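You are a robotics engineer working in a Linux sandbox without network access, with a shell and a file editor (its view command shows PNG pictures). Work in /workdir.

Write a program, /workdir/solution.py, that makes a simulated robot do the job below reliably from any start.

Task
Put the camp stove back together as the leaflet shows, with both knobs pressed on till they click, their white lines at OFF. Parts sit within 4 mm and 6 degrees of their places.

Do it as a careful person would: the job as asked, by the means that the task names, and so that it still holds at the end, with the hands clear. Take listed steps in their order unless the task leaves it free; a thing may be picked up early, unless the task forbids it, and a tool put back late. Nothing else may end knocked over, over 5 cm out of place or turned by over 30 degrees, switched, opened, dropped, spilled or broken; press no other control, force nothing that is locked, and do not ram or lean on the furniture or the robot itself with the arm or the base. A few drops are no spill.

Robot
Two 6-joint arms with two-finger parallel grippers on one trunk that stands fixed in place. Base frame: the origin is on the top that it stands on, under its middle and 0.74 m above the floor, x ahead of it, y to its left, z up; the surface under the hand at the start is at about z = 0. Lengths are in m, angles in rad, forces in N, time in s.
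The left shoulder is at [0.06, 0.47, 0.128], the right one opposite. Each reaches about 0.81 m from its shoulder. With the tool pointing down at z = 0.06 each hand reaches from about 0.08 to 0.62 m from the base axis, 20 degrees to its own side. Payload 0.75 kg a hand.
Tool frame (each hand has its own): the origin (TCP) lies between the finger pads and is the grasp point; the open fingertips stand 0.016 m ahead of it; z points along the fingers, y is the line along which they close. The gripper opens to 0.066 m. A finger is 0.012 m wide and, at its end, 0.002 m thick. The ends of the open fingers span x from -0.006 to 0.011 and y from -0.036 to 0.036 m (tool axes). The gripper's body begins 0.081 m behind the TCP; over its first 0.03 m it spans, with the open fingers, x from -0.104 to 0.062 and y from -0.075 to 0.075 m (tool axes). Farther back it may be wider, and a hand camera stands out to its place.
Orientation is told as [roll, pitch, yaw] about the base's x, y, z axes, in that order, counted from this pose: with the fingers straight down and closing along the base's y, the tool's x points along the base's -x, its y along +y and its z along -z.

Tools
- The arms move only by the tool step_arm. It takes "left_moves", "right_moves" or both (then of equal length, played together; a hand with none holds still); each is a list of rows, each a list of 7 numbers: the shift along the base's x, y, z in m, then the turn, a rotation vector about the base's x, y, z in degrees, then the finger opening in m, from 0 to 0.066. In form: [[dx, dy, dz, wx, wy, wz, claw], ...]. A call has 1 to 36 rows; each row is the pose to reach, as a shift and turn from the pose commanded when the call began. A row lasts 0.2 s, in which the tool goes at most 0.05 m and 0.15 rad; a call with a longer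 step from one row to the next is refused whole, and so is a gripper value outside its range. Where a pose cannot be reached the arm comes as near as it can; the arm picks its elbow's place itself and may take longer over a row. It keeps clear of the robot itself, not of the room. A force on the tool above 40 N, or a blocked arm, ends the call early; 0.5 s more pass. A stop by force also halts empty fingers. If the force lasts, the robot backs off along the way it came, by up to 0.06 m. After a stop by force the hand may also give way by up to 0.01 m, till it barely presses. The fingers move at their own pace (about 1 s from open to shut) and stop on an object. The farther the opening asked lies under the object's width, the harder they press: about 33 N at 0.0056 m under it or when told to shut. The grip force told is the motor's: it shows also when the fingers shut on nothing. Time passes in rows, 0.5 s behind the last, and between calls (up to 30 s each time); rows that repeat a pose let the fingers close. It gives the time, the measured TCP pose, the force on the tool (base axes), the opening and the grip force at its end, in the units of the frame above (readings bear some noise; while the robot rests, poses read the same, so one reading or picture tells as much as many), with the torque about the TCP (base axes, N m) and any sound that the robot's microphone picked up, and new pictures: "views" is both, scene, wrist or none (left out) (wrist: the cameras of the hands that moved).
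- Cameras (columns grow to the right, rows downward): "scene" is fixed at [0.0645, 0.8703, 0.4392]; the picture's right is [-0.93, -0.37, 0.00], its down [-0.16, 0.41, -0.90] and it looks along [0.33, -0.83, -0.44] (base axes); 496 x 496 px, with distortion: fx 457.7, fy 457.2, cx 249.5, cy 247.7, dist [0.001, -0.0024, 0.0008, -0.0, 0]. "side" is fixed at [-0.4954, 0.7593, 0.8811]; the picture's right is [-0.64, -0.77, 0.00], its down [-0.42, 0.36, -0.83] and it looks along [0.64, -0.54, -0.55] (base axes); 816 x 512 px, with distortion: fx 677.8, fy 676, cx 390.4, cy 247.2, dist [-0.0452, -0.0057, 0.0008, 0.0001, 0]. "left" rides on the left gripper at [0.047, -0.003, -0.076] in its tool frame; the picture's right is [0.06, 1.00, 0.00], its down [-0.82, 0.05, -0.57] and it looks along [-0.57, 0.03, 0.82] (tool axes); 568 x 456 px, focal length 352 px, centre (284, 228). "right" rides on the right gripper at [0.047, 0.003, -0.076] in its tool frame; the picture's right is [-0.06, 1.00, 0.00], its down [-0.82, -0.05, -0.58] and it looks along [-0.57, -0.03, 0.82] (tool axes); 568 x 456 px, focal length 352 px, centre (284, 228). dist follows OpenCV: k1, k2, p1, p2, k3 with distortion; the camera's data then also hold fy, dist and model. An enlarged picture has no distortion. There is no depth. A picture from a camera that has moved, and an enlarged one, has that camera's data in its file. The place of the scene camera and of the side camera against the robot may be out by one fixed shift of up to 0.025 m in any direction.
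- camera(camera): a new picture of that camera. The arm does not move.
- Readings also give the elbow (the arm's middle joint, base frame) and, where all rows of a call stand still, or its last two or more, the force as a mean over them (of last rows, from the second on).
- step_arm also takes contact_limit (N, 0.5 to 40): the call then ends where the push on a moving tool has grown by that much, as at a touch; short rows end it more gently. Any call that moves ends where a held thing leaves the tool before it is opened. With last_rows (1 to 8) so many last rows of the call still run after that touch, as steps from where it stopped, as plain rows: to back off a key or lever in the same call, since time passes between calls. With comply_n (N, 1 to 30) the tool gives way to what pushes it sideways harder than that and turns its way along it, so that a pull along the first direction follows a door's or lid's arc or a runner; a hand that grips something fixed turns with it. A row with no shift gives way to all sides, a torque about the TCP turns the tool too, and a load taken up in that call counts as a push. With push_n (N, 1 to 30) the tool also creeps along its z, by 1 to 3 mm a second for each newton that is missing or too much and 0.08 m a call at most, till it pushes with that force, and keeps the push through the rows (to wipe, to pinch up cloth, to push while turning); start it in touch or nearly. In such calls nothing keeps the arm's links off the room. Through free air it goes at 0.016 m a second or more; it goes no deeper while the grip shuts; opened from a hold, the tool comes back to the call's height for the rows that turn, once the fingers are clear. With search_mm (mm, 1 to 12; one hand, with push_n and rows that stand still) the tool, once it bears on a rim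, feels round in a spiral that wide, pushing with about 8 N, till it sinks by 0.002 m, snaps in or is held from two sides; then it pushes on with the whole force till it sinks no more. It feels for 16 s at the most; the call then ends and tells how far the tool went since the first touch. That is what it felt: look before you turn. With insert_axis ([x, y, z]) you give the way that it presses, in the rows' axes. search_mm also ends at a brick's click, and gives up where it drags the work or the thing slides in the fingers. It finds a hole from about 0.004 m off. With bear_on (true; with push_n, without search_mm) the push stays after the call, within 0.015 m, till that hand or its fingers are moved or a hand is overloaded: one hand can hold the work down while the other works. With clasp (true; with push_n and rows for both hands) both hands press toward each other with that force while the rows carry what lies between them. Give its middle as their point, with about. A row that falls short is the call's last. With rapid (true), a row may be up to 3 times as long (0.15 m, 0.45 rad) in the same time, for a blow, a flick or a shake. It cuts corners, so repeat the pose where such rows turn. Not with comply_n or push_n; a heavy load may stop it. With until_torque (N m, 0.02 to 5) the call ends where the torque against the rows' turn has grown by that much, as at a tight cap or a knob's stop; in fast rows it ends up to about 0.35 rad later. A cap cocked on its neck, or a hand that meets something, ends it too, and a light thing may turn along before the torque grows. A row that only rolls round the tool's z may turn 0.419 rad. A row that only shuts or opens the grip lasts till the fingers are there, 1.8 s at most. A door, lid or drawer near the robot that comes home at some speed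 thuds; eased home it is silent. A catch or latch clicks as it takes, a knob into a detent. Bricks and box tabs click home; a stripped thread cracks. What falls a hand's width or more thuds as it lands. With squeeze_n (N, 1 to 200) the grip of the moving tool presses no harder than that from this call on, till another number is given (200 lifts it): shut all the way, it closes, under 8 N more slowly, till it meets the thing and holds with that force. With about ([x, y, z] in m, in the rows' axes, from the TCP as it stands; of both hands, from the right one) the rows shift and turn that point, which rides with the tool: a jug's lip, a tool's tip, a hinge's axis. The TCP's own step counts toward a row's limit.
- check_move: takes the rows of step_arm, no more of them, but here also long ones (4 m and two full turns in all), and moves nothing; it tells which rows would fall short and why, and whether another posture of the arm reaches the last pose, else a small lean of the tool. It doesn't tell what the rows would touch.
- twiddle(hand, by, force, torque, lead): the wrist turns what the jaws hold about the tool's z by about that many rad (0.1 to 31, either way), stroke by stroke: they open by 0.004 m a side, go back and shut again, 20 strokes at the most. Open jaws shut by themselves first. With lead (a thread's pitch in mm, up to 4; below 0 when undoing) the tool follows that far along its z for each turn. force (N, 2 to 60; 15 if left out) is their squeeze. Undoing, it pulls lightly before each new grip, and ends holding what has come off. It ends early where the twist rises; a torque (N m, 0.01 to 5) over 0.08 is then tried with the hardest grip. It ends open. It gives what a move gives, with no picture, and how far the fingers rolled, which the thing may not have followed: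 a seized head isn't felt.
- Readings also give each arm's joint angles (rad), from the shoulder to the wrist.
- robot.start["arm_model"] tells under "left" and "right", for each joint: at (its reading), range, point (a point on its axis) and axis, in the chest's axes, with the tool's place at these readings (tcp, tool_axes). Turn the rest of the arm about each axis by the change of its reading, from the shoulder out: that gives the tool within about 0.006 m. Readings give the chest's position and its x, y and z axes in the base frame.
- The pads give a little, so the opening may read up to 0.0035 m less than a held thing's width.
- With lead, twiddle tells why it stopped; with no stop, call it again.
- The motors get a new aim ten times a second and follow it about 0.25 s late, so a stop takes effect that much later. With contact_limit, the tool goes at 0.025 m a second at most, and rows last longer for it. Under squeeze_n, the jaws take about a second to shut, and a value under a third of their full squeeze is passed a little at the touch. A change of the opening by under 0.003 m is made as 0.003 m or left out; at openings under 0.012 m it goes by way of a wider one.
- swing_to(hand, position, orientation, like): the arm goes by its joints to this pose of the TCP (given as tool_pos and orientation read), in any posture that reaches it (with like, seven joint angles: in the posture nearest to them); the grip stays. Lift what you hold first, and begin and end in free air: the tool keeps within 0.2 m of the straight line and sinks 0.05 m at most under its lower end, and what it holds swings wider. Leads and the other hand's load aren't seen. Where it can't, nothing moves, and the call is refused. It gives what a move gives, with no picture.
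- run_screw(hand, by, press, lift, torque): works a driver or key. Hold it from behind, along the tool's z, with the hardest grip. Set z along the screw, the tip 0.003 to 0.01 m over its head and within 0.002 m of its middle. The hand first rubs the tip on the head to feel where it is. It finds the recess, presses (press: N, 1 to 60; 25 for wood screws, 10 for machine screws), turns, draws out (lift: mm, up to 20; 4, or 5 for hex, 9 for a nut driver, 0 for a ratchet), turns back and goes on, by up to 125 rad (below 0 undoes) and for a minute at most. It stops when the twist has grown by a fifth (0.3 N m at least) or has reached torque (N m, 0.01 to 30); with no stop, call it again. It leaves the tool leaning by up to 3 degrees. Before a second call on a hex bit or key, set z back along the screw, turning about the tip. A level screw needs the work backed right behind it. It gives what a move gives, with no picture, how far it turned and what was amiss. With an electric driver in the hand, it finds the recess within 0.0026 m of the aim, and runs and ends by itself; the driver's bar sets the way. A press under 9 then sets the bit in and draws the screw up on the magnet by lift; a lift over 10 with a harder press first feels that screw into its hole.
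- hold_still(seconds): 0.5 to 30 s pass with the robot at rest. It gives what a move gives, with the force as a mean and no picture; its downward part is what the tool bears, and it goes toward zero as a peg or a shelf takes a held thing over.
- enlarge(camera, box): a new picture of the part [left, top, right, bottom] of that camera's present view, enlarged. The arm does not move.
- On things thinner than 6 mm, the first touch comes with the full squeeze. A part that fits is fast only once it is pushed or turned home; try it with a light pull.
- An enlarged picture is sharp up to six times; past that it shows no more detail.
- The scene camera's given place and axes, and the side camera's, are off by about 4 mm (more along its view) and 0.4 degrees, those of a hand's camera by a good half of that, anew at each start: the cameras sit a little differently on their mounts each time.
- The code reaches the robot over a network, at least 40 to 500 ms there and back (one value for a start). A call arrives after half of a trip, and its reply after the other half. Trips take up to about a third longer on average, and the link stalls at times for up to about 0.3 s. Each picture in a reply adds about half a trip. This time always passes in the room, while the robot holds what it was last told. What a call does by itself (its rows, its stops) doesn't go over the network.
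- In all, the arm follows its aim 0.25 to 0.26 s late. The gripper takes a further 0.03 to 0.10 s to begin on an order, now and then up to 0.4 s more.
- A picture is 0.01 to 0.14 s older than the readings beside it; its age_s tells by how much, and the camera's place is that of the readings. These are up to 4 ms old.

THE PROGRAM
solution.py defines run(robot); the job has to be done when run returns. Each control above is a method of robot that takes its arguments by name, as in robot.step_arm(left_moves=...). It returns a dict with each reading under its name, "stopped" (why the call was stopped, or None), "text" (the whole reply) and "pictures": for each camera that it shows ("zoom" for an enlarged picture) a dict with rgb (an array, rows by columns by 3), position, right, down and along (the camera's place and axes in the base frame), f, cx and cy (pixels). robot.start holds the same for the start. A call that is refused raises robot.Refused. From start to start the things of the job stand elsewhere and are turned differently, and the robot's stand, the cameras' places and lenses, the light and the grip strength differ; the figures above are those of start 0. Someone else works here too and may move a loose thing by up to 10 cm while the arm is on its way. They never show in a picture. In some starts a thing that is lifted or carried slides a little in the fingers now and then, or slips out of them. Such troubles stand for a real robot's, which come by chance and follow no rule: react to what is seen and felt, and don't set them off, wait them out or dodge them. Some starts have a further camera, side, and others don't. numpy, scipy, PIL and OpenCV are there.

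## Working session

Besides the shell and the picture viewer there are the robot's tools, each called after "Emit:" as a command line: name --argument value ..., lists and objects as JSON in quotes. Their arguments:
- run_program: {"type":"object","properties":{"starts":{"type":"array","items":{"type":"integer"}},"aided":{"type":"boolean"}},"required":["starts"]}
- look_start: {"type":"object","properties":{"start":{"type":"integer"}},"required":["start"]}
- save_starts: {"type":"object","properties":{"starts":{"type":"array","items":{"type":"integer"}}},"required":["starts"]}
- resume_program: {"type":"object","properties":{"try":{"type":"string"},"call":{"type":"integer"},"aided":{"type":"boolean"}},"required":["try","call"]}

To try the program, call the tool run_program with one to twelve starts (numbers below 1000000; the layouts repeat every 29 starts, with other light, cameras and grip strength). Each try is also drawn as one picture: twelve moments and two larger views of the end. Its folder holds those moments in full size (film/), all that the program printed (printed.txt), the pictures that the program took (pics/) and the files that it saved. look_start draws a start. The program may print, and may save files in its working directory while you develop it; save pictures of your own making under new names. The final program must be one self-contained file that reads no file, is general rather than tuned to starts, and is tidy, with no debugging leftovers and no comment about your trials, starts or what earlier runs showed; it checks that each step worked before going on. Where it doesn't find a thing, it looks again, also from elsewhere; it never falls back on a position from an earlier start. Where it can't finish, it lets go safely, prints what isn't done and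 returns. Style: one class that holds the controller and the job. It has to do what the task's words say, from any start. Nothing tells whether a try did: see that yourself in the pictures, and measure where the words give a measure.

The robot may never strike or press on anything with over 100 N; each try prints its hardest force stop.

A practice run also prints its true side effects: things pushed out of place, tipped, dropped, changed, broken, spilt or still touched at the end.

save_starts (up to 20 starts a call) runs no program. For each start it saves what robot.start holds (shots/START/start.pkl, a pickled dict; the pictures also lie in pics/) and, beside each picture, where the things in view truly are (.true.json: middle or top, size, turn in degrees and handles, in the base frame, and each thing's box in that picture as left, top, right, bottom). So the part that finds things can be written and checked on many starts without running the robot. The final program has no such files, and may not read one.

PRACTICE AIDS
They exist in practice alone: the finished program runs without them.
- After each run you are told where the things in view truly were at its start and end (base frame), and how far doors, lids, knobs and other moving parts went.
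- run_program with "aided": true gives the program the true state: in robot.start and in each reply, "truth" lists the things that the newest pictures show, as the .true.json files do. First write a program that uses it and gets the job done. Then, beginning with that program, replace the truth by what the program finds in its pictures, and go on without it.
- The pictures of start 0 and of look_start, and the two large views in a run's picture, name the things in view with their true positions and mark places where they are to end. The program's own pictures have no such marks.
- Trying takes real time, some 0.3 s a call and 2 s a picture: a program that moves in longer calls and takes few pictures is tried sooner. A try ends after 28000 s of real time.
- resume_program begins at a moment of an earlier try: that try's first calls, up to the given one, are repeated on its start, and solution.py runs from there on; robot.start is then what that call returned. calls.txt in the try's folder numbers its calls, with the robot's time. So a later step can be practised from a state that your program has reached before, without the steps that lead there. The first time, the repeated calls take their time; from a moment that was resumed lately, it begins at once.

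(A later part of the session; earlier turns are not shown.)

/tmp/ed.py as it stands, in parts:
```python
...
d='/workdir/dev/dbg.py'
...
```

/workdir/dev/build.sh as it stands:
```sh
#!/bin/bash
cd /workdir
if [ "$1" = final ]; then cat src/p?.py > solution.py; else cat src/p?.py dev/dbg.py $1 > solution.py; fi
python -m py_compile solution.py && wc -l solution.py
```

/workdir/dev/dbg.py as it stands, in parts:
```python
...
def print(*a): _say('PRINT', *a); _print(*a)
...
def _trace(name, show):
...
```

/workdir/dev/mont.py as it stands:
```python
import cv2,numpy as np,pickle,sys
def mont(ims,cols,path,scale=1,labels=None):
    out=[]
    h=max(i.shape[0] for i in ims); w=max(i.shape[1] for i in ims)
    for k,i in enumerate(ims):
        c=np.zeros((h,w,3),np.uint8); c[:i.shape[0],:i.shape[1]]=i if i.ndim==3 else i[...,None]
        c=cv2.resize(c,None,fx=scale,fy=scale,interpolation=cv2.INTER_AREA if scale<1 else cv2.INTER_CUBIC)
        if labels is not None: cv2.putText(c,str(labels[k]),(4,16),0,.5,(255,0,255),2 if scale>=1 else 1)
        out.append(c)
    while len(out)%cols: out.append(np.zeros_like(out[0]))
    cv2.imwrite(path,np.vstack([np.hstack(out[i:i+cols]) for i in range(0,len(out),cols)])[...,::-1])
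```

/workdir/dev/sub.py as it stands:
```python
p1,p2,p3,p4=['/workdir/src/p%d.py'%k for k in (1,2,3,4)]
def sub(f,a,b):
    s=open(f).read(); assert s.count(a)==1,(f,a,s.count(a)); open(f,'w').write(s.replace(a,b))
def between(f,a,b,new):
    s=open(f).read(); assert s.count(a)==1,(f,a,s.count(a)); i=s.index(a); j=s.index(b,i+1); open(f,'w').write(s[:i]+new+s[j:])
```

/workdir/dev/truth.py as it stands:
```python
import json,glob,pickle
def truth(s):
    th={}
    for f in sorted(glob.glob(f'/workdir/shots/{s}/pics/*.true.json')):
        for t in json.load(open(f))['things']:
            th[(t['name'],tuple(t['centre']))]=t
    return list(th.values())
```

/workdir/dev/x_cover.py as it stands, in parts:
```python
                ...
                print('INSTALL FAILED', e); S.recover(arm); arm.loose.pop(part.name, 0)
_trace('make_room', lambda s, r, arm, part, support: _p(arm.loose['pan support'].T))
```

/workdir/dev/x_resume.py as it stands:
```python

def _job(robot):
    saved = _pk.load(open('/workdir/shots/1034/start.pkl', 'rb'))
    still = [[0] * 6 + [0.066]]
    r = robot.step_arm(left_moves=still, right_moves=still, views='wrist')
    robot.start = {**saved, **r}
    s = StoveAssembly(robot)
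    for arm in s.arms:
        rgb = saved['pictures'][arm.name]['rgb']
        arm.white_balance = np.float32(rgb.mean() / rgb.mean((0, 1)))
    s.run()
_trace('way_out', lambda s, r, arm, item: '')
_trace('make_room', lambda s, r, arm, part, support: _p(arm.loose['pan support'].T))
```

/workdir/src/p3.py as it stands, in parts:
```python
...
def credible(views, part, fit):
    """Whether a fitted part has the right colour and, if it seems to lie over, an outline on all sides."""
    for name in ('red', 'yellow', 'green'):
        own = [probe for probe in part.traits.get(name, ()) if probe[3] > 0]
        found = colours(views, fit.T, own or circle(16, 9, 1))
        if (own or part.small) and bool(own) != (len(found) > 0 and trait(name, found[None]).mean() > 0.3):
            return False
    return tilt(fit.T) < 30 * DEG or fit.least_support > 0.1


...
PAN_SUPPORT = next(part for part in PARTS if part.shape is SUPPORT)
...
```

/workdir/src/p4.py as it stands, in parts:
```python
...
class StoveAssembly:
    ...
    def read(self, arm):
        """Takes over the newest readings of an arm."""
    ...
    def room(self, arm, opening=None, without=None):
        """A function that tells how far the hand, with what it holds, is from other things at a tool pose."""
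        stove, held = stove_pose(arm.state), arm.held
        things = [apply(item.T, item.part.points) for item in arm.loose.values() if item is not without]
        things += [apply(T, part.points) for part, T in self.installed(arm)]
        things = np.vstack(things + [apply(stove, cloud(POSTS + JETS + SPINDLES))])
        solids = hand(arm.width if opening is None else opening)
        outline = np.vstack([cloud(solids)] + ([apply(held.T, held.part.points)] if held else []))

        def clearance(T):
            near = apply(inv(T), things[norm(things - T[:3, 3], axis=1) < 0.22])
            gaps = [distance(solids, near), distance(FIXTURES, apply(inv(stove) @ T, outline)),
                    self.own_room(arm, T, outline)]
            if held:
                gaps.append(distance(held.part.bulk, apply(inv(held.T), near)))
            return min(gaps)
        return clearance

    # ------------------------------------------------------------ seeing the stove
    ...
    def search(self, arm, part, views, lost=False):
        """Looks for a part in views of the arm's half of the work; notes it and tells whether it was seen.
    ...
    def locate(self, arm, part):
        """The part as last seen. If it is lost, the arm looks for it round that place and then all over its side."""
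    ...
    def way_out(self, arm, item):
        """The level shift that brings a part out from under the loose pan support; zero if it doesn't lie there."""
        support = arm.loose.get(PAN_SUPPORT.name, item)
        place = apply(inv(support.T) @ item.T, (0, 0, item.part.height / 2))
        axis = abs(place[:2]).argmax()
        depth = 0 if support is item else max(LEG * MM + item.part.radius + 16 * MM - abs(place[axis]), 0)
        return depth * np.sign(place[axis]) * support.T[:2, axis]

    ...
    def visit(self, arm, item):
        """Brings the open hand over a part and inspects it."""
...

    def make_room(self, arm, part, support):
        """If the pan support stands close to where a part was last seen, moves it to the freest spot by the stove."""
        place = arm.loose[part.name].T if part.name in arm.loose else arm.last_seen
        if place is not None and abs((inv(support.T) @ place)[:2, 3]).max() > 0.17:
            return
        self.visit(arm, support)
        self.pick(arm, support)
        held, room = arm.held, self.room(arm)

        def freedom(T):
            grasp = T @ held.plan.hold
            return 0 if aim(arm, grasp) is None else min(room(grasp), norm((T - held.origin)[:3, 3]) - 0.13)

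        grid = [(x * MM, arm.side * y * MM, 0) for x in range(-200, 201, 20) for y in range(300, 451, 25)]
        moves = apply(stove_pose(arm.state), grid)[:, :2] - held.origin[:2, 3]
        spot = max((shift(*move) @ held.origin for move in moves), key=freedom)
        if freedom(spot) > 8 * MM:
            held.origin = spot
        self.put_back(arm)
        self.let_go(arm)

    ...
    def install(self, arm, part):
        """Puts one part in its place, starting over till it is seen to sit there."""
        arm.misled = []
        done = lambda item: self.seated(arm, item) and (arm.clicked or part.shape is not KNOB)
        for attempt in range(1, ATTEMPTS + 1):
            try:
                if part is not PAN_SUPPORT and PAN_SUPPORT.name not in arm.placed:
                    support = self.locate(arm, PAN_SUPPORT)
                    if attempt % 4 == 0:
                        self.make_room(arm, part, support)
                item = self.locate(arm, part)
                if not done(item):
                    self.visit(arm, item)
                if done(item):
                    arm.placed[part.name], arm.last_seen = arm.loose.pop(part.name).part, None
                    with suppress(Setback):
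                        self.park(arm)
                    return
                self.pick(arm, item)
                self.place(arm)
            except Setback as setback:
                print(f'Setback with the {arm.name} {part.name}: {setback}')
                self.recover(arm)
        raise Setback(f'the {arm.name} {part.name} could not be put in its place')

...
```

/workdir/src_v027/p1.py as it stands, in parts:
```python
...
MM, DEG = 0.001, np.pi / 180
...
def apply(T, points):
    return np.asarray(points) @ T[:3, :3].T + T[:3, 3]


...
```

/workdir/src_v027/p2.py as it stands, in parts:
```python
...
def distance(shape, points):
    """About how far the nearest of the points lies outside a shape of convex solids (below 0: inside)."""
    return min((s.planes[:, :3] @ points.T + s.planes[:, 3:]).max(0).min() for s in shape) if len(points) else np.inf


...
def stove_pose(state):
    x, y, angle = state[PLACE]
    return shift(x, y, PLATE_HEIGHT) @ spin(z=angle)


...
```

```bash
cd /workdir && f(){ grep -v -E "measure_held|approach|^# placed|sight_stove|SETBACK|insert| False$" runs/030_start$1/trace.txt | sed -E 's/  +/ /g' | cut -c1-110; }; f 9 | awk '/COVER left/{p=1} p' | grep -v " plan " | head -75; echo; f 4 | awk '/COVER left/{p=1} p' | grep -v " plan " | head -90
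```

```text
COVER left flame ring [46.7 0.3]
#145 t200 inspect [325.2 410.3 8.8] tilt 0 head -0
#147 t203 refit m0.55 [325.2 410.4 8.6] tilt 0 head -0
#171 t235 install DONE left flame ring
#173 t238 inspect [ 364.1 -513.9 8.6] tilt 1 head 9
#175 t242 refit m0.78 [ 363.8 -513.9 8.8] tilt 1 head 9
#198 t271 install DONE right flame ring
#200 t274 search left burner disc [440.4 412.7 7.3] tilt 4 head 0
PRINT Setback with the left burner disc: it is not where it was
#206 t282 inspect [440.3 413.1 6.9] tilt 3 head 1
#208 t285 refit m0.66 [440. 412.8 7.6] tilt 4 head 1
 #227 step_arm stopped in row 1 (left hand): the force on the tool passed its limit at 40 N (the readings are 
PRINT Setback with the left burner disc: stopped in row 1 (left hand): the force on the tool passed its limit 
 #228 step_arm stopped in row 16 (left hand): the force on the tool passed its limit at 50 N (the readings are
 #229 step_arm stopped in row 2 (left hand): the force on the tool passed its limit at 44 N (the readings are 
#235 t322 search left burner disc [406.2 405.9 27.9] tilt 173 head 127
#237 t328 inspect [406.8 405.3 29.7] tilt 178 head -121
#239 t331 refit m0.41 [409.9 405.5 30.1] tilt 175 head 169
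PRINT Setback with the left burner disc: the fingers did not get to it
#246 t341 search left pan support [291.5 366.9 6.4] tilt 0 head -5
PRINT Setback with the left burner disc: it is not where it was
#252 t352 inspect [396.7 405.6 29.6] tilt 179 head 110
#255 t358 refit m0.78 [396.6 405.5 30.3] tilt 178 head 45
#276 t390 search left burner disc [271.4 15.3 57.8] tilt 1 head 85
#278 t395 inspect [271.1 15.8 58.9] tilt 0 head 85
#280 t398 refit m0.44 [272.3 14.4 58.1] tilt 9 head 85
PRINT Setback with the left burner disc: a pose is out of reach
#304 t428 inspect [275.4 11.8 57.2] tilt 9 head -66
#306 t431 refit m0.68 [274. 13.3 58.1] tilt 0 head -66
#329 t457 make_room [291.5 366.9 6.4] tilt 0 head -5
#330 t460 install DONE left burner disc
#332 t463 inspect [ 493.6 -378.7 6.2] tilt 0 head 2
#334 t466 refit m0.86 [ 493.6 -379. 6.2] tilt 0 head 2
COVER right burner disc [49.8 -9.8]
PRINT Setback with the right burner disc: there is no room to take it
#360 t496 search right burner disc [ 444.4 -510.5 7.7] tilt 1 head -7
#362 t502 inspect [ 444.2 -510.5 7.9] tilt 0 head -9
#364 t506 refit m0.45 [ 443.8 -510. 9.7] tilt 3 head -9
 #385 step_arm stopped in row 1 (right hand): the force on the tool passed its limit at 40 N (the readings are
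PRINT Setback with the right burner disc: stopped in row 1 (right hand): the force on the tool passed its limi
 #388 step_arm stopped in row 1 (right hand): the force on the tool passed its limit at 50 N (the readings are
#397 t552 search right burner disc [ 428.9 -509.7 8.4] tilt 1 head -0
PRINT Setback with the right burner disc: it is not where it was
#403 t561 search right pan support [ 390.7 -453. 6.5] tilt 0 head 3
PRINT Setback with the right burner disc: it is not where it was
#409 t570 inspect [ 429.3 -509.4 8.5] tilt 1 head 0
#411 t574 refit m0.45 [ 429.3 -509.6 8.6] tilt 0 head 0
PRINT Setback with the right burner disc: it has swung in the fingers
 #463 step_arm stopped in row 14 (right hand): the force on the tool passed its limit at 50 N (the readings ar
 #464 step_arm stopped in row 4 (right hand): the force on the tool passed its limit at 61 N (the readings are
#470 t645 search right burner disc [ 411.2 -523.1 6.9] tilt 11 head -19
#472 t650 search right knob [ 556.5 -560.3 2. ] tilt 17 head 158
#472 t650 inspect [ 404.6 -527.3 11.6] tilt 28 head -19
 #473 step_arm stopped in row 4 (right hand): the force on the tool passed its limit at 49 N (the readings are
PRINT Setback with the right burner disc: stopped in row 4 (right hand): the force on the tool passed its limi
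#479 t661 inspect [ 400. -530.2 7.5] tilt 5 head -17
#481 t666 refit m0.65 [ 399.8 -530. 7.8] tilt 5 head -17
#504 t695 make_room [ 390.7 -453. 6.5] tilt 0 head 3
#505 t697 install DONE right burner disc
#507 t700 inspect [293.1 367.4 7.7] tilt 0 head -5
#509 t702 refit m0.85 [292.8 367.6 7.3] tilt 0 head -5
#538 t738 install DONE left pan support
PRINT Setback with the right pan support: it is not where it was
#546 t752 search right pan support [ 483.3 -358.3 -37.1] tilt 4 head -32
PRINT Setback with the right pan support: it is not where it was
#554 t770 search right pan support [ 445.1 -414.9 -20.1] tilt 4 head -32
#556 t776 inspect [ 448.5 -413.9 -26.9] tilt 5 head -31
#558 t778 refit m0.50 [ 448.7 -414.5 -29. ] tilt 6 head -31
PRINT Setback with the right pan support: the fingers missed it
#569 t792 search right pan support [ 451.3 -415.4 -44.3] tilt 3 head -31
#571 t797 inspect [ 448.7 -413.9 -27.4] tilt 5 head -31
#573 t800 refit m0.51 [ 449.2 -414.4 -29.4] tilt 7 head -31
PRINT Setback with the right pan support: the fingers missed it
#585 t815 search right pan support [ 451.6 -415.4 -44.2] tilt 3 head -31
#587 t821 inspect [ 449. -413.6 -27.7] tilt 5 head -31

COVER left flame ring [11.3 37. ]
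#147 t201 inspect [307.9 480.2 6.9] tilt 1 head 5
#149 t205 refit m0.60 [308.2 480.3 7.2] tilt 0 head 5
#179 t243 install DONE left flame ring
#181 t245 inspect [ 356. -447.6 8.9] tilt 0 head -3
#183 t248 refit m0.76 [ 355.8 -447.7 9.3] tilt 0 head -3
#204 t275 install DONE right flame ring
#206 t278 inspect [443.3 502.4 9.6] tilt 36 head -20
PRINT Setback with the left burner disc: it is not where it was
#215 t291 search left burner disc [439.4 500.4 7.8] tilt 1 head -20
#217 t294 inspect [439.4 500.5 8.6] tilt 1 head -20
#219 t297 refit m0.70 [439.7 500.4 8.8] tilt 0 head -20
 #231 step_arm stopped in row 1 (left hand): the held thing left the tool; the commanded pose is now the measu
PRINT Setback with the left burner disc: it slipped out of the fingers
#237 t321 search left burner disc [481.2 4.4 92.1] tilt 134 head 90
PRINT Setback with the left burner disc: it is not where it was
#243 t334 make_room [301.8 440.1 6.8] tilt 0 head 8
#245 t337 search left burner disc [396.4 102.2 122.9] tilt 93 head 165
#247 t345 inspect [395.9 101.6 128.8] tilt 96 head 165
PRINT Setback with the left burner disc: it is not where it was
PRINT Setback with the left burner disc: it is nowhere to be seen
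PRINT Setback with the left burner disc: it is nowhere to be seen
PRINT Setback with the left burner disc: it is nowhere to be seen
#345 t556 make_room [301.8 440.1 6.8] tilt 0 head 8
#347 t561 search left burner disc [396.7 102.6 121.5] tilt 93 head 104
#349 t568 search left knob [518.7 488.5 5.1] tilt 2 head 3
#349 t568 inspect [395.2 102.9 129.1] tilt 96 head 105
PRINT Setback with the left burner disc: it is not where it was
PRINT Setback with the left burner disc: it is nowhere to be seen
#414 t712 search left burner disc [376.5 631.3 -10.7] tilt 104 head 4
PRINT Setback with the left burner disc: it is not where it was
PRINT Setback with the left burner disc: it is nowhere to be seen
#451 t798 make_room [301.8 440.1 6.8] tilt 0 head 8
#455 t808 search left burner disc [377.2 633.1 -18.7] tilt 104 head 3
PRINT Setback with the left burner disc: it is not where it was
#487 t884 search left burner disc [420.8 62.7 87.4] tilt 94 head -115
PRINT Setback with the left burner disc: there is no room to take it
#494 t898 search left burner disc [416. 58.7 89.1] tilt 96 head -104
PRINT Setback with the left burner disc: there is no room to take it
PRINT Setback with the left burner disc: it is nowhere to be seen
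PRINT INSTALL FAILED the left burner disc could not be put in its place
#533 t984 inspect [ 495.3 -322.6 6.4] tilt 0 head -2
#535 t987 refit m0.60 [ 493.2 -322.5 5.1] tilt 3 head -2
COVER right burner disc [-25. -7.1]
#554 t1011 inspect [ 436.1 -450.5 8.9] tilt 1 head 4
#556 t1015 refit m0.46 [ 435.9 -450.6 9.3] tilt 0 head 4
 #564 step_arm stopped in row 6 (right hand): the held thing left the tool; the commanded pose is now the meas
PRINT Setback with the right burner disc: it slipped out of the fingers
#570 t1034 search right burner disc [ 408.6 -449.9 10.3] tilt 24 head -0
PRINT Setback with the right burner disc: something next to it was moved
#582 t1057 search right pan support [ 409. -440.8 2.8] tilt 4 head 4
PRINT Setback with the right burner disc: there is no room to take it
#587 t1064 inspect [ 408.9 -440.8 2.3] tilt 3 head 4
#589 t1067 refit m0.82 [ 409. -440.7 2.7] tilt 3 head 5
#603 t1083 make_room [ 322.5 -311.8 2.7] tilt 3 head 5
#605 t1088 search right burner disc [ 406.8 -449.1 8. ] tilt 6 head 1
#607 t1092 inspect [ 406.7 -448.5 8.2] tilt 6 head 2
#609 t1095 refit m0.70 [ 406.5 -448.7 8.9] tilt 6 head 2
#630 t1122 install DONE right burner disc
PRINT Setback with the left pan support: it is not where it was
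#656 t1183 search left pan support [287.9 164. 127.1] tilt 21 head 1
#658 t1189 search left pan support [417. 77.7 58.4] tilt 0 head -45
PRINT Setback with the left pan support: it is not where it was
#663 t1198 inspect [416.6 77.2 58.1] tilt 0 head -45
#665 t1200 refit m0.78 [415.1 76.4 58. ] tilt 0 head -45
PRINT Setback with the left pan support: the fingers missed it
#677 t1218 search left pan support [405. 77.3 58.4] tilt 0 head -45
#679 t1221 inspect [405.3 77.3 58.2] tilt 0 head -45
#681 t1224 refit m0.78 [405.3 77.4 58.2] tilt 0 head -45
PRINT Setback with the left pan support: the fingers missed it
#693 t1242 search left pan support [397.1 77.5 58.3] tilt 0 head -43
#695 t1245 inspect [397.1 77.1 58.5] tilt 0 head -43
#697 t1248 refit m0.79 [397.1 77.4 58.3] tilt 0 head -43
#727 t1281 install DONE left pan support
#729 t1283 inspect [ 324.1 -314.6 6.2] tilt 0 head 4
#731 t1286 refit m0.83 [ 323.9 -314.9 6.7] tilt 0 head 4
#756 t1319 install DONE right pan support
```

```bash
cd /workdir && f(){ grep -v -E "measure_held|approach|^# placed|sight_stove|SETBACK|insert| False$" runs/030_start$1/trace.txt | sed -E 's/  +/ /g' | cut -c1-110; }; for s in 0 5 6; do echo == $s; f $s | grep -E "COVER|PRINT|make_room|DONE .* (base|ring|disc)" | sed -E 's/Setback with the//; s/install //' | tail -n +3; done; f 1 | grep -E "COVER left" 
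```

```text
== 0
#105 t126 DONE left burner base
COVER right burner base [-26.2 -66.1]
PRINT  right burner base: there is no room to take it
PRINT  right burner base: there is no room to take it
PRINT  right burner base: there is no room to take it
#158 t192 make_room [ 297.1 -364.1 -1.2] tilt 0 head 87
PRINT  right burner base: it is not where it was
PRINT  right burner base: there is no room to take it
PRINT  right burner base: there is no room to take it
PRINT  right burner base: there is no room to take it
#196 t270 make_room [ 297.1 -364.1 -1.2] tilt 0 head 87
#246 t354 DONE right burner base
#271 t383 DONE left flame ring
#297 t413 DONE right flame ring
COVER left burner disc [26.9 6.8]
#349 t472 DONE left burner disc
#374 t501 DONE right burner disc
PRINT  left pan support: it is not where it was
== 5
#101 t126 DONE left burner base
#130 t159 DONE right burner base
COVER FAILED it slipped out of the fingers
#175 t210 DONE left flame ring
#201 t240 DONE right flame ring
#224 t270 DONE left burner disc
COVER right burner disc [-24.8 -53.4]
PRINT  right burner disc: there is no room to take it
#279 t340 DONE right burner disc
== 6
COVER left burner base [23.6 65.5]
#124 t145 DONE left burner base
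#153 t178 DONE right burner base
#177 t207 DONE left flame ring
#201 t234 DONE right flame ring
#227 t266 DONE left burner disc
COVER right burner disc [ 41.5 -10.4]
PRINT  right burner disc: there is no room to take it
PRINT  right burner disc: there is no room to take it
PRINT  right burner disc: there is no room to take it
#288 t338 make_room [ 337.7 -317.8 2.3] tilt 4 head -1
PRINT  right burner disc: something next to it was moved
#324 t388 DONE right burner disc
COVER left flame ring [84.1 19.3]
```

```bash
cd /workdir && python - <<'E'
exec(open('/workdir/dev/sub.py').read())
sub(p4,'''        stove, held = stove_pose(arm.state), arm.held
        things = [apply(item.T''','''        stove, held, support = stove_pose(arm.state), arm.held, arm.loose.get(PAN_SUPPORT.name, without)
        things = [apply(item.T''')
sub(p4,'''            if held:
                gaps.append(distance(held.part.bulk, apply(inv(held.T), near)))
''','''            if held:
                gaps.append(distance(held.part.bulk, apply(inv(held.T), near)))
            if support is not without:
                gaps.append(distance(PAN_SUPPORT.bulk, apply(inv(support.T) @ T, outline)))
''')
between(p4,'    def make_room(self','        self.visit(arm, support)','''    def covers(self, arm, part, stuck):
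        """Whether the loose pan support stands over a small part, or next to a part with which the arm is stuck."""
        if part is PAN_SUPPORT or PAN_SUPPORT.name in arm.placed:
            return False
        support = self.locate(arm, PAN_SUPPORT)
        if not stuck:
            return part.small and self.way_out(arm, self.locate(arm, part)).any()
        place = arm.loose[part.name].T if part.name in arm.loose else arm.last_seen
        return place is None or abs((inv(support.T) @ place)[:2, 3]).max() < 0.17

    def stand_aside(self, arm, support):
        """Moves the pan support to the freest spot beside the stove."""
''')
between(p4,'                if part is not PAN_SUPPORT and PAN_SUPPORT.name not in arm.placed:','                item = self.locate(arm, part)','''                if self.covers(arm, part, stuck=attempt % 4 == 0):
                    self.stand_aside(arm, arm.loose[PAN_SUPPORT.name])
''')
sub(p3,'''    """Whether a fitted part has the right colour and, if it seems to lie over, an outline on all sides."""
''','''    """Whether a fitted part is above the table, has its colour and, if it lies over, an outline on all sides."""
    if apply(fit.T, part.points)[:, 2].min() < -15 * MM:
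        return False
''')
for f in ('dev/x_cover.py','dev/x_resume.py'):
    s=open(f).read().replace("_trace('make_room', lambda s, r, arm, part, support:","_trace('stand_aside', lambda s, r, arm, support:"); open(f,'w').write(s)
E
cat dev/t/plan.py; cat dev/t/surv.py | head -40
```

```text
exec(open('/workdir/dev/off.py').read())
for s in [int(a) for a in sys.argv[1:]] or STARTS:
    for S,arm,pics,parts,oks in survey_data(s):
        o=[]; t=time.time()
        for part in PARTS:
            if S.search(arm,part,S.views(arm,pics[2:])): it=arm.loose[part.name]; d=(apply(it.T,[0,0,part.height/2])-parts[part.name].c)*1000; o.append('%.0f,%.0f,%.0f t%d/%d'%(*d,tilt(it.T)/DEG,parts[part.name].t['tilt']))
            else: o.append(None)
        print(s,arm.name[0],''.join('-+'[k] for k in oks),' | '.join(map(str,o)),round(time.time()-t,1)); o=[]; t=time.time()
        for part in PARTS:
            if part.name not in arm.loose: continue
            it=arm.loose[part.name]
            try: r=S.plan(arm,it); o.append('w%.0f %.0f %.0f %.0f'%(r.style.width/MM,np.arcsin(r.hold[2,0]) / DEG, heading(it.T @ r.stance @ r.hold @ DOWN) / DEG, heading(r.target @ r.hold @ DOWN) / DEG)+' ROCK'*int(tilt(r.stance)>.01)+' REST'*int(not r.style.firm))
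            except Setback as e: o.append(str(e))
            arm.loose.pop(part.name,0); arm.placed[part.name]=part
        for a in S.arms: a.placed={}
        print('        ',' | '.join(o),round(time.time()-t,1))
exec(open('/workdir/dev/ds.py').read())
n=0
for run in RUNS[int(sys.argv[1])::2]:
    if run[:3] not in ('021','024','025'): continue
    R=Run(run)
    for name,a in R.arms.items():
        first=[e for e in R.E if e['what'] in('inspect','refit')][0]
        ref=[e for e in R.E if e['what'] in('inspect','refit') and e['arm']==name][0]
        looks=sorted({e['i'] for e in R.E if e['what']=='look' and e['arm']==name and e['i']<first['i']})
        # survey looks are the last five single looks before the first pick
        tr=open(f'/workdir/runs/{run}/trace.txt').read().split('\n'); end=int([l for l in tr if ' search ' in l][0].split()[0][1:])
        idx=[i for i in range(end-8,end+1,2)]
        e=[e for e in R.E if e['what']=='look' and e['arm']==name and e['i']==end][-1]
        views=[R.view(e,i) for i in idx]; a.loose={}
        for part in PARTS:
            r=R.S.search(a,part,views); n+=1
            old=[l for l in tr if f' search {name} {part.name} ' in l][0]
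            oldp=None if 'False' in old else np.array(old.split('[')[1].split(']')[0].split(),float)
            if not r or oldp is None or norm(a.loose[part.name].T[:3,3]*1000-oldp)>8: print(run,name,part.name,r and P(a.loose[part.name].T),'| old',oldp)
print(n)
```

```bash
cd /workdir && sed -i 's/\[:, 2\].min() < -15 \* MM:/[:, 2].min() < -20 * MM:/' src/p3.py && cat dev/off.py | head -40; python - <<'E'
import re,glob,numpy as np
R={'drip ring':20,'pan support':93,'wind shield':85,'burner base':24,'flame ring':17,'burner disc':12,'knob':18}
o=[]
for f in sorted(glob.glob('/workdir/runs/02[014569]*/trace.txt')):
    for l in open(f):
        m=re.search(r'search (left|right) ([a-z ]+?) \[\s*([-\d.]+)\s+([-\d.]+)\s+([-\d.]+)\s*\] tilt (\d+)',l)
        if m and int(m[6])<30: o.append((float(m[5])-R[m[2]]*np.sin(np.radians(int(m[6]))),f[14:-10],l.strip()))
for x in sorted(o)[:10]: print(round(x[0]),x[1:])
E
```

```text
import sys,pickle,time,glob,json,os
sys.path.insert(0,'/workdir/dev')
from mont import mont
from truth import truth
src=''.join(open(f).read() for f in sorted(glob.glob('/workdir/src/p*.py')))
exec(compile(src,'solution_all','exec'),globals())
open('/tmp/solution_all.py','w').write(src)
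import linecache; linecache.cache['solution_all']=(len(src),None,src.splitlines(True),'solution_all')
np.set_printoptions(suppress=True,linewidth=220,precision=2)
def draw(pic,fit,im=None,gamma=.8):
    if im is None: im=(255*(np.clip(pic.smooth,0,255)/255)**gamma).astype(np.uint8)
    for p,w,e in fit.edges:
        if p.smooth is not pic.smooth: continue
        for (u,v),wt,er in zip(project(p,apply(w@fit.T,e.P)).round().astype(int),e.weight,e.error):
            if 0<=u<im.shape[1] and 0<=v<im.shape[0]: im[v,u]=(0,255,0) if wt>.3 and abs(er)<1 else (255,0,255)
    return im
KIND={'steel drip ring':'drip ring','grey burner base':'burner base','brass flame ring':'flame ring','black burner disc':'burner disc','black pan support':'pan support','red gas knob':'knob','green wind shield':'wind shield'}
def survey_data(s):
    L=pickle.load(open(f'/workdir/runs/008_start{s}/log.pkl','rb'))
    S=StoveAssembly(Rec(start=L[0][1])); tr=truth(s%29); st=[t for t in tr if 'camp stove' in t['name']][0]
    out=[]
    for arm in S.arms:
        S.reply=L[0][1]; S.locate_camera(arm); pics=[]
        for tag,r in L:
            S.reply=r; S.read(arm); pics.append(S.picture(arm))
        ok=S.find_stove(arm,pics[1]); oks=[S.sight_stove(arm,pics[k]) for k in(0,2,5)]
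        W=stove_pose(arm.state)@shift(-st['centre'][0]-.002,-st['centre'][1],-.06)
        parts={KIND[t['name']]:Rec(c=apply(W,t['centre']),t=t) for t in tr if t['name'] in KIND and (t['centre'][1]-st['centre'][1])*arm.side>0}
        out.append((S,arm,pics,parts,[ok]+oks))
    return out
STARTS=[2,4,5,6,7,9,13,15,18,22,25,28]
def load(run):
    L=pickle.load(open(f'/workdir/runs/{run}/log.pkl','rb'))
    return L
def dec(r):
    r=dict(r)
    if 'pictures' in r: r['pictures']={c:{**p,'rgb':cv2.imdecode(p['rgb'],1)} for c,p in r['pictures'].items()}
    return r
class Replay:
    class Refused(Exception): pass
-9 ('020_start28', '#379 t518 search right knob [ 484.8 -498.4   -6.1] tilt 8 head -179')
-7 ('024_start44', '#16 t28 search left wind shield [594.2 273.2  -6. ] tilt 1 head 90')
-6 ('026_start63', '#382 t527 search right knob [ 512.3 -536.2    0.2] tilt 20 head 176')
-6 ('026_start86', '#391 t527 search right knob [ 400.8 -547.    -5.3] tilt 2 head 168')
-6 ('021_start44', '#16 t28 search right knob [ 561.7 -591.1   -2.1] tilt 12 head -90')
-6 ('021_start44', '#233 t317 search right flame ring [ 376.4 -447.    -1.4] tilt 15 head -7')
-5 ('026_start73', '#16 t30 search left burner base [217.6 377.7   0.9] tilt 15 head -5')
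-4 ('026_start76', '#180 t262 search right flame ring [ 288.7 -545.7    1.8] tilt 20 head -3')
-4 ('021_start42', '#305 t433 search right burner disc [ 433.2 -537.3   -1.2] tilt 12 head 5')
-4 ('021_start57', '#16 t29 search right burner disc [ 536.6 -491.5   -2.6] tilt 5 head -4')
```

```bash
cd /workdir && sed 's#/workdir/src/p#/workdir/src_v027/p#' dev/off.py > /tmp/off_old.py && sed 's#/workdir/dev/off.py#/tmp/off_old.py#' dev/t/plan.py > /tmp/plan_old.py && (OMP_NUM_THREADS=1 python /tmp/plan_old.py > /tmp/plan_old.txt 2>&1 & OMP_NUM_THREADS=1 python dev/t/plan.py > /tmp/plan_new.txt 2>&1; wait); diff <(sed -E 's/ [0-9.]+$//' /tmp/plan_old.txt) <(sed -E 's/ [0-9.]+$//' /tmp/plan_new.txt); wc -l /tmp/plan_new.txt; tail -2 /tmp/plan_new.txt
```

```text
2c2
<          w4 -0 -30 -30 | w48 -10 -48 -45 | w54 -10 -14 -45 | w57 -10 0 -45 | w6 -10 0 -90 | w11 -0 -0 0 | w3 -10 -91 0
---
>          w4 -0 -30 -30 | w48 -10 -48 -45 | w54 -10 -14 -45 | w57 -10 -15 -45 | w6 -10 0 -90 | w11 -0 -0 0 | w3 -10 -91 0
6c6
<          w4 -0 -14 -45 | w48 10 5 -30 | w54 -0 7 -45 | w57 -0 -45 -45 | w6 -0 9 -90 | w11 -0 4 0 | w3 -10 -81 0
---
>          w4 -0 -14 -45 | w48 10 5 -30 | w54 -0 7 -45 | w57 -0 -60 -45 | w6 -0 9 -90 | w11 -0 4 0 | w3 -10 -81 0
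8c8
<          w4 -0 31 45 | w48 10 0 -15 | w54 -0 -3 45 | w57 -0 45 45 | w6 -10 -2 90 | w36 -15 -11 30 REST | w3 -0 88 0 ROCK
---
>          w4 -0 31 45 | w48 10 0 -15 | w54 -0 -3 45 | w57 -0 60 45 | w6 -10 -2 90 | w36 -15 -11 30 REST | w3 -0 88 0 ROCK
10c10
<          w4 -0 -49 -60 | w48 -0 -28 -45 | w54 -0 -17 -45 | w57 -0 -56 -45 | w6 -10 1 -90 | w11 -0 -39 0 | w3 -10 -89 0 ROCK
---
>          w4 -0 -49 -60 | w48 -0 -28 -45 | w54 -0 -17 -45 | w57 -0 -71 -45 | w6 -10 1 -90 | w11 -0 -39 0 | w3 -10 -89 0 ROCK
14c14
<          w4 -0 -18 -45 | w48 20 -46 15 | w54 -0 0 -45 | w57 -0 -47 -45 | w6 -0 2 -90 | w11 -0 2 0 | w3 -0 -87 0 ROCK
---
>          w4 -0 -18 -45 | w48 20 -46 15 | w54 -0 0 -45 | w57 -0 -62 -45 | w6 -0 2 -90 | w11 -0 2 0 | w3 -0 -87 0 ROCK
22c22
<          w4 -0 -30 -45 | w48 30 -1 45 | w54 -0 -14 -45 | w57 -0 -52 -45 | w6 -10 1 -90 | w11 10 127 0 | w3 -0 -89 0
---
>          w4 -0 -30 -45 | w48 30 -1 45 | w54 -0 -14 -45 | w57 -0 -67 -45 | w6 -10 1 -90 | w11 10 127 0 | w3 -0 -89 0
24c24
<          w4 -0 31 45 | w48 -0 44 45 | w54 -0 -2 45 | w57 10 -43 45 | w6 -0 2 0 | w36 15 85 90 REST | w3 -10 92 0
---
>          w4 -0 31 45 | w48 -0 44 45 | w54 -0 -2 45 | w57 -0 -73 45 | w6 -0 2 0 | w36 15 85 90 REST | w3 -10 92 0
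30c30
<          w4 -0 -60 -90 | w48 -10 -47 -60 | w54 10 -21 165 | w57 -10 -47 -45 | w6 -20 -0 -90 | w11 20 108 0 | w3 -10 -91 0 ROCK
---
>          w4 -0 -60 -90 | w48 -10 -47 -60 | w54 10 -21 165 | w57 -10 -62 -45 | w6 -20 -0 -90 | w11 20 108 0 | w3 -10 -91 0 ROCK
34c34
<          w4 -0 -30 -45 | w48 -0 -61 -45 | w54 -0 -17 -45 | w57 -10 -43 -45 | w6 -10 3 -90 | w11 -0 3 0 | w3 -20 -87 0
---
>          w4 -0 -30 -45 | w48 -0 -61 -45 | w54 -0 -17 -45 | w57 -10 -58 -45 | w6 -10 3 -90 | w11 -0 3 0 | w3 -20 -87 0
38c38
<          w4 -0 -45 -60 | w48 20 -43 -135 | w54 -0 -3 -45 | w57 -0 -57 -45 | w6 -10 2 -90 | w11 -0 2 0 | w3 -10 -88 0
---
>          w4 -0 -45 -60 | w48 20 -43 -135 | w54 -0 -3 -45 | w57 -0 -72 -45 | w6 -10 2 -90 | w11 -0 2 0 | w3 -10 -88 0
40c40
<          w4 -0 15 30 | w48 -0 44 45 | w54 -0 2 45 | w57 -0 -40 45 | w6 -0 3 0 | w11 20 93 0 | w3 -0 92 0
---
>          w4 -0 15 30 | w48 -0 44 45 | w54 -0 2 45 | w57 10 -55 45 | w6 -0 3 0 | w11 20 93 0 | w3 -0 92 0
44c44
<          w4 -0 15 45 | w48 10 -7 -15 | w54 -0 6 45 | w57 -0 56 45 | w6 -10 -1 90 | w36 15 70 105 REST | w3 -0 90 0 ROCK
---
>          w4 -0 15 45 | w48 10 -7 -15 | w54 -0 6 45 | w57 -0 71 45 | w6 -10 -1 90 | w36 15 70 105 REST | w3 -0 90 0 ROCK
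46c46
<          w4 -0 -15 -45 | w48 10 15 -45 | w54 -0 3 -45 | w57 -0 -59 -45 | w6 -0 -4 -90 | w11 20 -153 0 | w3 -0 -95 0
---
>          w4 -0 -15 -45 | w48 10 15 -45 | w54 -0 3 -45 | w57 -0 76 -45 | w6 -0 -4 -90 | w11 20 -153 0 | w3 -0 -95 0
48 /tmp/plan_new.txt
28 r ++++ -1,-0,0 t0/0 | -2,1,-10 t4/0 | -1,-0,-0 t0/0 | -2,-1,0 t5/5 | -1,-0,-1 t0/0 | -2,1,3 t8/19 | -0,-0,-3 t0/0 1.4
         w4 -0 45 60 | w48 -0 12 45 | w54 -0 4 45 | w57 10 57 45 | w6 -0 -0 90 | w36 -0 63 90 REST | w3 -0 89 0 1.0
```

```bash
cd /workdir && dev/build.sh dev/x_cover.py
```

```text
1662 solution.py
```

Emit:
run_program --starts '[1,4,9,7,13,15]'

```text
start 1: the program ran to its end; ended at 571 s after 374 calls; force stops 0; side effects: none; picture: runs/031_start1/film.png
truly, at the start (base frame, m): steel drip ring middle [0.314, 0.29, 0.017], turned -89.0 degrees; grey burner base middle [0.158, 0.328, 0.01], turned -146.0 degrees; brass flame ring middle [0.346, 0.426, 0.019], turned -89.0 degrees; black burner disc middle [0.426, 0.428, 0.018], turned -89.0 degrees; black pan support middle [0.484, 0.299, 0.042], turned -89.0 degrees; green wind shield middle [0.595, 0.341, 0.056], turned 1.0 degrees; steel drip ring middle [0.33, -0.353, 0.017], turned -91.0 degrees; grey burner base middle [0.225, -0.467, 0.014], turned 125.0 degrees; brass flame ring middle [0.363, -0.489, 0.019], turned -91.0 degrees; black burner disc middle [0.443, -0.489, 0.018], turned -91.0 degrees; black pan support middle [0.5, -0.36, 0.042], turned -91.0 degrees; green wind shield middle [0.611, -0.401, 0.056], turned -1.0 degrees; red gas knob middle [0.523, 0.415, 0.021], turned 66.0 degrees; red gas knob middle [0.523, -0.49, 0.021], turned -91.0 degrees; green camp stove middle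 [0.374, -0.039, 0.048], turned -90.0 degrees; left stove parts board middle [0.423, 0.338, 0.017], turned -89.0 degrees
truly, at the end (base frame, m): steel drip ring middle [0.401, 0.059, 0.069], turned -113.0 degrees; grey burner base middle [0.402, 0.059, 0.08], turned -142.0 degrees; brass flame ring middle [0.402, 0.059, 0.092], turned -81.0 degrees; black burner disc middle [0.402, 0.06, 0.102], turned 158.0 degrees; black pan support middle [0.401, 0.06, 0.094], turned -180.0 degrees; green wind shield middle [0.595, 0.341, 0.056], turned 1.0 degrees; steel drip ring middle [0.401, -0.137, 0.069], turned -78.0 degrees; grey burner base middle [0.402, -0.137, 0.08], turned 178.0 degrees; brass flame ring middle [0.402, -0.138, 0.092], turned -40.0 degrees; black burner disc middle [0.402, -0.138, 0.102], turned -42.0 degrees; black pan support middle [0.402, -0.138, 0.094], turned -90.0 degrees; green wind shield middle [0.611, -0.401, 0.056], turned -1.0 degrees; red gas knob middle [0.523, 0.415, 0.021], turned 66.0 degrees; red gas knob middle [0.523, -0.49, 0.021], turned -91.0 degrees; right stove parts board middle [0.439, -0.399, 0.017], turned -91.0 degrees; left stove parts board middle [0.423, 0.338, 0.017], turned -89.0 degrees

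start 4: the program ran to its end; ended at 528 s after 409 calls; force stops 0; side effects: none; picture: runs/031_start4/film.png
truly, at the start (base frame, m): steel drip ring middle [0.33, 0.352, 0.017], turned -38.0 degrees; grey burner base middle [0.212, 0.485, 0.01], turned -30.0 degrees; brass flame ring middle [0.309, 0.482, 0.017], turned 177.0 degrees; black burner disc middle [0.438, 0.485, 0.018], turned -82.0 degrees; black pan support middle [0.511, 0.364, 0.042], turned -82.0 degrees; green wind shield middle [0.616, 0.42, 0.056], turned 8.0 degrees; steel drip ring middle [0.307, -0.287, 0.017], turned 89.0 degrees; grey burner base middle [0.22, -0.407, 0.014], turned -130.0 degrees; brass flame ring middle [0.349, -0.451, 0.019], turned -92.0 degrees; black burner disc middle [0.429, -0.454, 0.018], turned -92.0 degrees; black pan support middle [0.49, -0.327, 0.042], turned -92.0 degrees; green wind shield middle [0.6, -0.371, 0.056], turned -2.0 degrees; red gas knob middle [0.517, 0.471, 0.021], turned -86.0 degrees; red gas knob middle [0.557, -0.437, 0.021], turned 49.0 degrees; green camp stove middle [0.374, 0.011, 0.048], turned -90.0 degrees; left stove parts board middle [0.446, 0.395, 0.017], turned -82.0 degrees
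truly, at the end (base frame, m): steel drip ring middle [0.401, 0.109, 0.069], turned -71.0 degrees; grey burner base middle [0.401, 0.109, 0.08], turned -97.0 degrees; brass flame ring middle [0.401, 0.11, 0.092], turned 123.0 degrees; black burner disc middle [0.402, 0.11, 0.102], turned -74.0 degrees; black pan support middle [0.401, 0.109, 0.094], turned 180.0 degrees; green wind shield middle [0.616, 0.421, 0.056], turned 8.0 degrees; steel drip ring middle [0.401, -0.087, 0.069], turned 123.0 degrees; grey burner base middle [0.402, -0.087, 0.08], turned -142.0 degrees; brass flame ring middle [0.401, -0.087, 0.092], turned -52.0 degrees; black burner disc middle [0.401, -0.087, 0.102], turned -30.0 degrees; black pan support middle [0.401, -0.087, 0.094], turned 0.0 degrees; green wind shield middle [0.6, -0.371, 0.056], turned -2.0 degrees; red gas knob middle [0.517, 0.472, 0.021], turned -86.0 degrees; red gas knob middle [0.557, -0.437, 0.021], turned 49.0 degrees; right stove parts board middle [0.428, -0.364, 0.017], turned -92.0 degrees; left stove parts board middle [0.446, 0.395, 0.017], turned -82.0 degrees
Setback with the left drip ring: it is not where it was
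Setback with the right flame ring: it slipped out of the fingers

start 9: the program ran to its end; ended at 500 s after 377 calls; force stops 0; side effects: none; picture: runs/031_start9/film.png
truly, at the start (base frame, m): steel drip ring middle [0.29, 0.282, 0.017], turned 168.0 degrees; grey burner base middle [0.208, 0.437, 0.015], turned -13.0 degrees; brass flame ring middle [0.335, 0.412, 0.019], turned -89.0 degrees; black burner disc middle [0.415, 0.413, 0.018], turned -89.0 degrees; black pan support middle [0.473, 0.284, 0.042], turned -89.0 degrees; green wind shield middle [0.584, 0.326, 0.056], turned 1.0 degrees; steel drip ring middle [0.327, -0.376, 0.017], turned -87.0 degrees; grey burner base middle [0.222, -0.381, 0.01], turned 83.0 degrees; brass flame ring middle [0.369, -0.509, 0.019], turned -87.0 degrees; black burner disc middle [0.449, -0.505, 0.018], turned -87.0 degrees; black pan support middle [0.497, -0.372, 0.042], turned -87.0 degrees; green wind shield middle [0.611, -0.407, 0.056], turned 3.0 degrees; red gas knob middle [0.518, 0.398, 0.021], turned 38.0 degrees; red gas knob middle [0.567, -0.541, 0.018], turned 53.0 degrees; green camp stove middle [0.374, -0.039, 0.048], turned -90.0 degrees; left stove parts board middle [0.412, 0.323, 0.017], turned -89.0 degrees
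truly, at the end (base frame, m): steel drip ring middle [0.402, 0.059, 0.069], turned 147.0 degrees; grey burner base middle [0.402, 0.059, 0.08], turned 37.0 degrees; brass flame ring middle [0.401, 0.059, 0.092], turned -72.0 degrees; black burner disc middle [0.402, 0.059, 0.102], turned -48.0 degrees; black pan support middle [0.403, 0.059, 0.094], turned -180.0 degrees; green wind shield middle [0.584, 0.326, 0.056], turned 1.0 degrees; steel drip ring middle [0.401, -0.137, 0.069], turned -56.0 degrees; grey burner base middle [0.402, -0.137, 0.08], turned 98.0 degrees; brass flame ring middle [0.401, -0.138, 0.092], turned -29.0 degrees; black burner disc middle [0.401, -0.138, 0.102], turned -34.0 degrees; black pan support middle [0.402, -0.137, 0.094], turned -90.0 degrees; green wind shield middle [0.611, -0.407, 0.056], turned 3.0 degrees; red gas knob middle [0.518, 0.398, 0.021], turned 38.0 degrees; red gas knob middle [0.567, -0.541, 0.018], turned 53.0 degrees; left stove parts board middle [0.412, 0.323, 0.017], turned -89.0 degrees; right stove parts board middle [0.439, -0.415, 0.017], turned -87.0 degrees

start 7: the program ran to its end; ended at 527 s after 367 calls; force stops 0; side effects: none; picture: runs/031_start7/film.png
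truly, at the start (base frame, m): steel drip ring middle [0.281, 0.268, 0.017], turned 4.0 degrees; grey burner base middle [0.138, 0.323, 0.01], turned -54.0 degrees; brass flame ring middle [0.321, 0.421, 0.019], turned -87.0 degrees; black burner disc middle [0.401, 0.425, 0.018], turned -87.0 degrees; black pan support middle [0.462, 0.298, 0.042], turned -87.0 degrees; green wind shield middle [0.572, 0.344, 0.056], turned 3.0 degrees; steel drip ring middle [0.271, -0.41, 0.017], turned -87.0 degrees; grey burner base middle [0.097, -0.265, 0.01], turned -18.0 degrees; brass flame ring middle [0.273, -0.517, 0.017], turned 111.0 degrees; black burner disc middle [0.393, -0.538, 0.018], turned -87.0 degrees; black pan support middle [0.441, -0.405, 0.042], turned -87.0 degrees; green wind shield middle [0.555, -0.438, 0.056], turned 3.0 degrees; red gas knob middle [0.485, 0.411, 0.021], turned 74.0 degrees; red gas knob middle [0.496, -0.526, 0.021], turned 132.0 degrees; green camp stove middle [0.324, -0.039, 0.048], turned -90.0 degrees; stove leaflet middle [0.578, -0.03, 0.133], turned -91.0 degrees
truly, at the end (base frame, m): steel drip ring middle [0.351, 0.06, 0.069], turned -11.0 degrees; grey burner base middle [0.353, 0.059, 0.08], turned -73.0 degrees; brass flame ring middle [0.351, 0.06, 0.092], turned -134.0 degrees; black burner disc middle [0.351, 0.059, 0.102], turned -133.0 degrees; black pan support middle [0.352, 0.06, 0.094], turned 180.0 degrees; green wind shield middle [0.572, 0.344, 0.056], turned 3.0 degrees; steel drip ring middle [0.352, -0.138, 0.069], turned -59.0 degrees; grey burner base middle [0.352, -0.137, 0.08], turned -15.0 degrees; brass flame ring middle [0.351, -0.138, 0.092], turned 166.0 degrees; black burner disc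 middle [0.352, -0.138, 0.102], turned -25.0 degrees; black pan support middle [0.352, -0.138, 0.094], turned 0.0 degrees; green wind shield middle [0.555, -0.438, 0.056], turned 3.0 degrees; red gas knob middle [0.485, 0.411, 0.021], turned 74.0 degrees; red gas knob middle [0.495, -0.526, 0.021], turned 132.0 degrees; left stove parts board middle [0.4, 0.335, 0.017], turned -87.0 degrees; right stove parts board middle [0.383, -0.448, 0.017], turned -87.0 degrees

start 13: the program ran to its end; ended at 466 s after 381 calls; force stops 0; side effects: none; picture: runs/031_start13/film.png
truly, at the start (base frame, m): steel drip ring middle [0.258, 0.283, 0.017], turned -156.0 degrees; grey burner base middle [0.231, 0.427, 0.017], turned 116.0 degrees; brass flame ring middle [0.35, 0.427, 0.019], turned -86.0 degrees; black burner disc middle [0.43, 0.433, 0.018], turned -86.0 degrees; black pan support middle [0.494, 0.307, 0.042], turned -86.0 degrees; green wind shield middle [0.603, 0.355, 0.056], turned 4.0 degrees; steel drip ring middle [0.314, -0.359, 0.017], turned -90.0 degrees; grey burner base middle [0.226, -0.482, 0.016], turned -178.0 degrees; brass flame ring middle [0.349, -0.494, 0.019], turned -90.0 degrees; black burner disc middle [0.432, -0.54, 0.012], turned 132.0 degrees; black pan support middle [0.484, -0.364, 0.042], turned -90.0 degrees; green wind shield middle [0.596, -0.404, 0.056], turned 0.0 degrees; red gas knob middle [0.531, 0.429, 0.021], turned 143.0 degrees; red gas knob middle [0.551, -0.493, 0.021], turned 165.0 degrees; green camp stove middle [0.374, -0.039, 0.048], turned -90.0 degrees; left stove parts board middle [0.431, 0.343, 0.017], turned -86.0 degrees
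truly, at the end (base frame, m): steel drip ring middle [0.402, 0.06, 0.069], turned -161.0 degrees; grey burner base middle [0.402, 0.059, 0.08], turned 172.0 degrees; brass flame ring middle [0.401, 0.059, 0.092], turned -82.0 degrees; black burner disc middle [0.402, 0.059, 0.102], turned -82.0 degrees; black pan support middle [0.401, 0.06, 0.094], turned 180.0 degrees; green wind shield middle [0.603, 0.355, 0.056], turned 4.0 degrees; steel drip ring middle [0.401, -0.137, 0.069], turned -71.0 degrees; grey burner base middle [0.402, -0.137, 0.08], turned 172.0 degrees; brass flame ring middle [0.403, -0.137, 0.092], turned -48.0 degrees; black burner disc middle [0.403, -0.137, 0.102], turned 98.0 degrees; black pan support middle [0.401, -0.138, 0.094], turned -90.0 degrees; green wind shield middle [0.596, -0.404, 0.056], turned 0.0 degrees; red gas knob middle [0.531, 0.429, 0.021], turned 143.0 degrees; red gas knob middle [0.551, -0.493, 0.021], turned 165.0 degrees; right stove parts board middle [0.424, -0.404, 0.017], turned -90.0 degrees; left stove parts board middle [0.431, 0.343, 0.017], turned -86.0 degrees
Setback with the right burner base: it is not where it was

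start 15: the program ran to its end; ended at 654 s after 536 calls; force stops 0; side effects: none; picture: runs/031_start15/film.png
truly, at the start (base frame, m): steel drip ring middle [0.261, 0.244, 0.017], turned -16.0 degrees; grey burner base middle [0.213, 0.367, 0.014], turned -164.0 degrees; brass flame ring middle [0.345, 0.366, 0.019], turned -91.0 degrees; black burner disc middle [0.425, 0.364, 0.018], turned -91.0 degrees; black pan support middle [0.478, 0.233, 0.042], turned -91.0 degrees; green wind shield middle [0.59, 0.271, 0.056], turned -1.0 degrees; steel drip ring middle [0.335, -0.405, 0.017], turned -93.0 degrees; grey burner base middle [0.255, -0.517, 0.018], turned 127.0 degrees; brass flame ring middle [0.363, -0.542, 0.019], turned -93.0 degrees; black burner disc middle [0.437, -0.592, 0.012], turned 19.0 degrees; black pan support middle [0.504, -0.419, 0.042], turned -93.0 degrees; green wind shield middle [0.614, -0.465, 0.056], turned -3.0 degrees; red gas knob middle [0.554, 0.366, 0.021], turned 17.0 degrees; red gas knob middle [0.558, -0.594, 0.019], turned -167.0 degrees; green camp stove middle [0.374, -0.089, 0.048], turned -90.0 degrees; left stove parts board middle [0.418, 0.274, 0.017], turned -91.0 degrees
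truly, at the end (base frame, m): steel drip ring middle [0.402, 0.01, 0.069], turned 3.0 degrees; grey burner base middle [0.401, 0.009, 0.08], turned -28.0 degrees; brass flame ring middle [0.401, 0.008, 0.092], turned -102.0 degrees; black burner disc middle [0.4, 0.008, 0.102], turned -73.0 degrees; black pan support middle [0.402, 0.009, 0.094], turned -180.0 degrees; green wind shield middle [0.59, 0.271, 0.056], turned -1.0 degrees; steel drip ring middle [0.401, -0.187, 0.069], turned -67.0 degrees; grey burner base middle [0.402, -0.187, 0.08], turned 180.0 degrees; brass flame ring middle [0.402, -0.188, 0.092], turned -37.0 degrees; black burner disc middle [0.401, -0.188, 0.102], turned -24.0 degrees; black pan support middle [0.401, -0.187, 0.094], turned -90.0 degrees; green wind shield middle [0.614, -0.465, 0.056], turned -3.0 degrees; red gas knob middle [0.554, 0.366, 0.021], turned 17.0 degrees; red gas knob middle [0.558, -0.594, 0.019], turned -167.0 degrees; left stove parts board middle [0.418, 0.274, 0.017], turned -91.0 degrees; right stove parts board middle [0.442, -0.456, 0.017], turned -93.0 degrees
Setback with the left drip ring: it would not go into its seat
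Setback with the left burner base: it is not where it was
```

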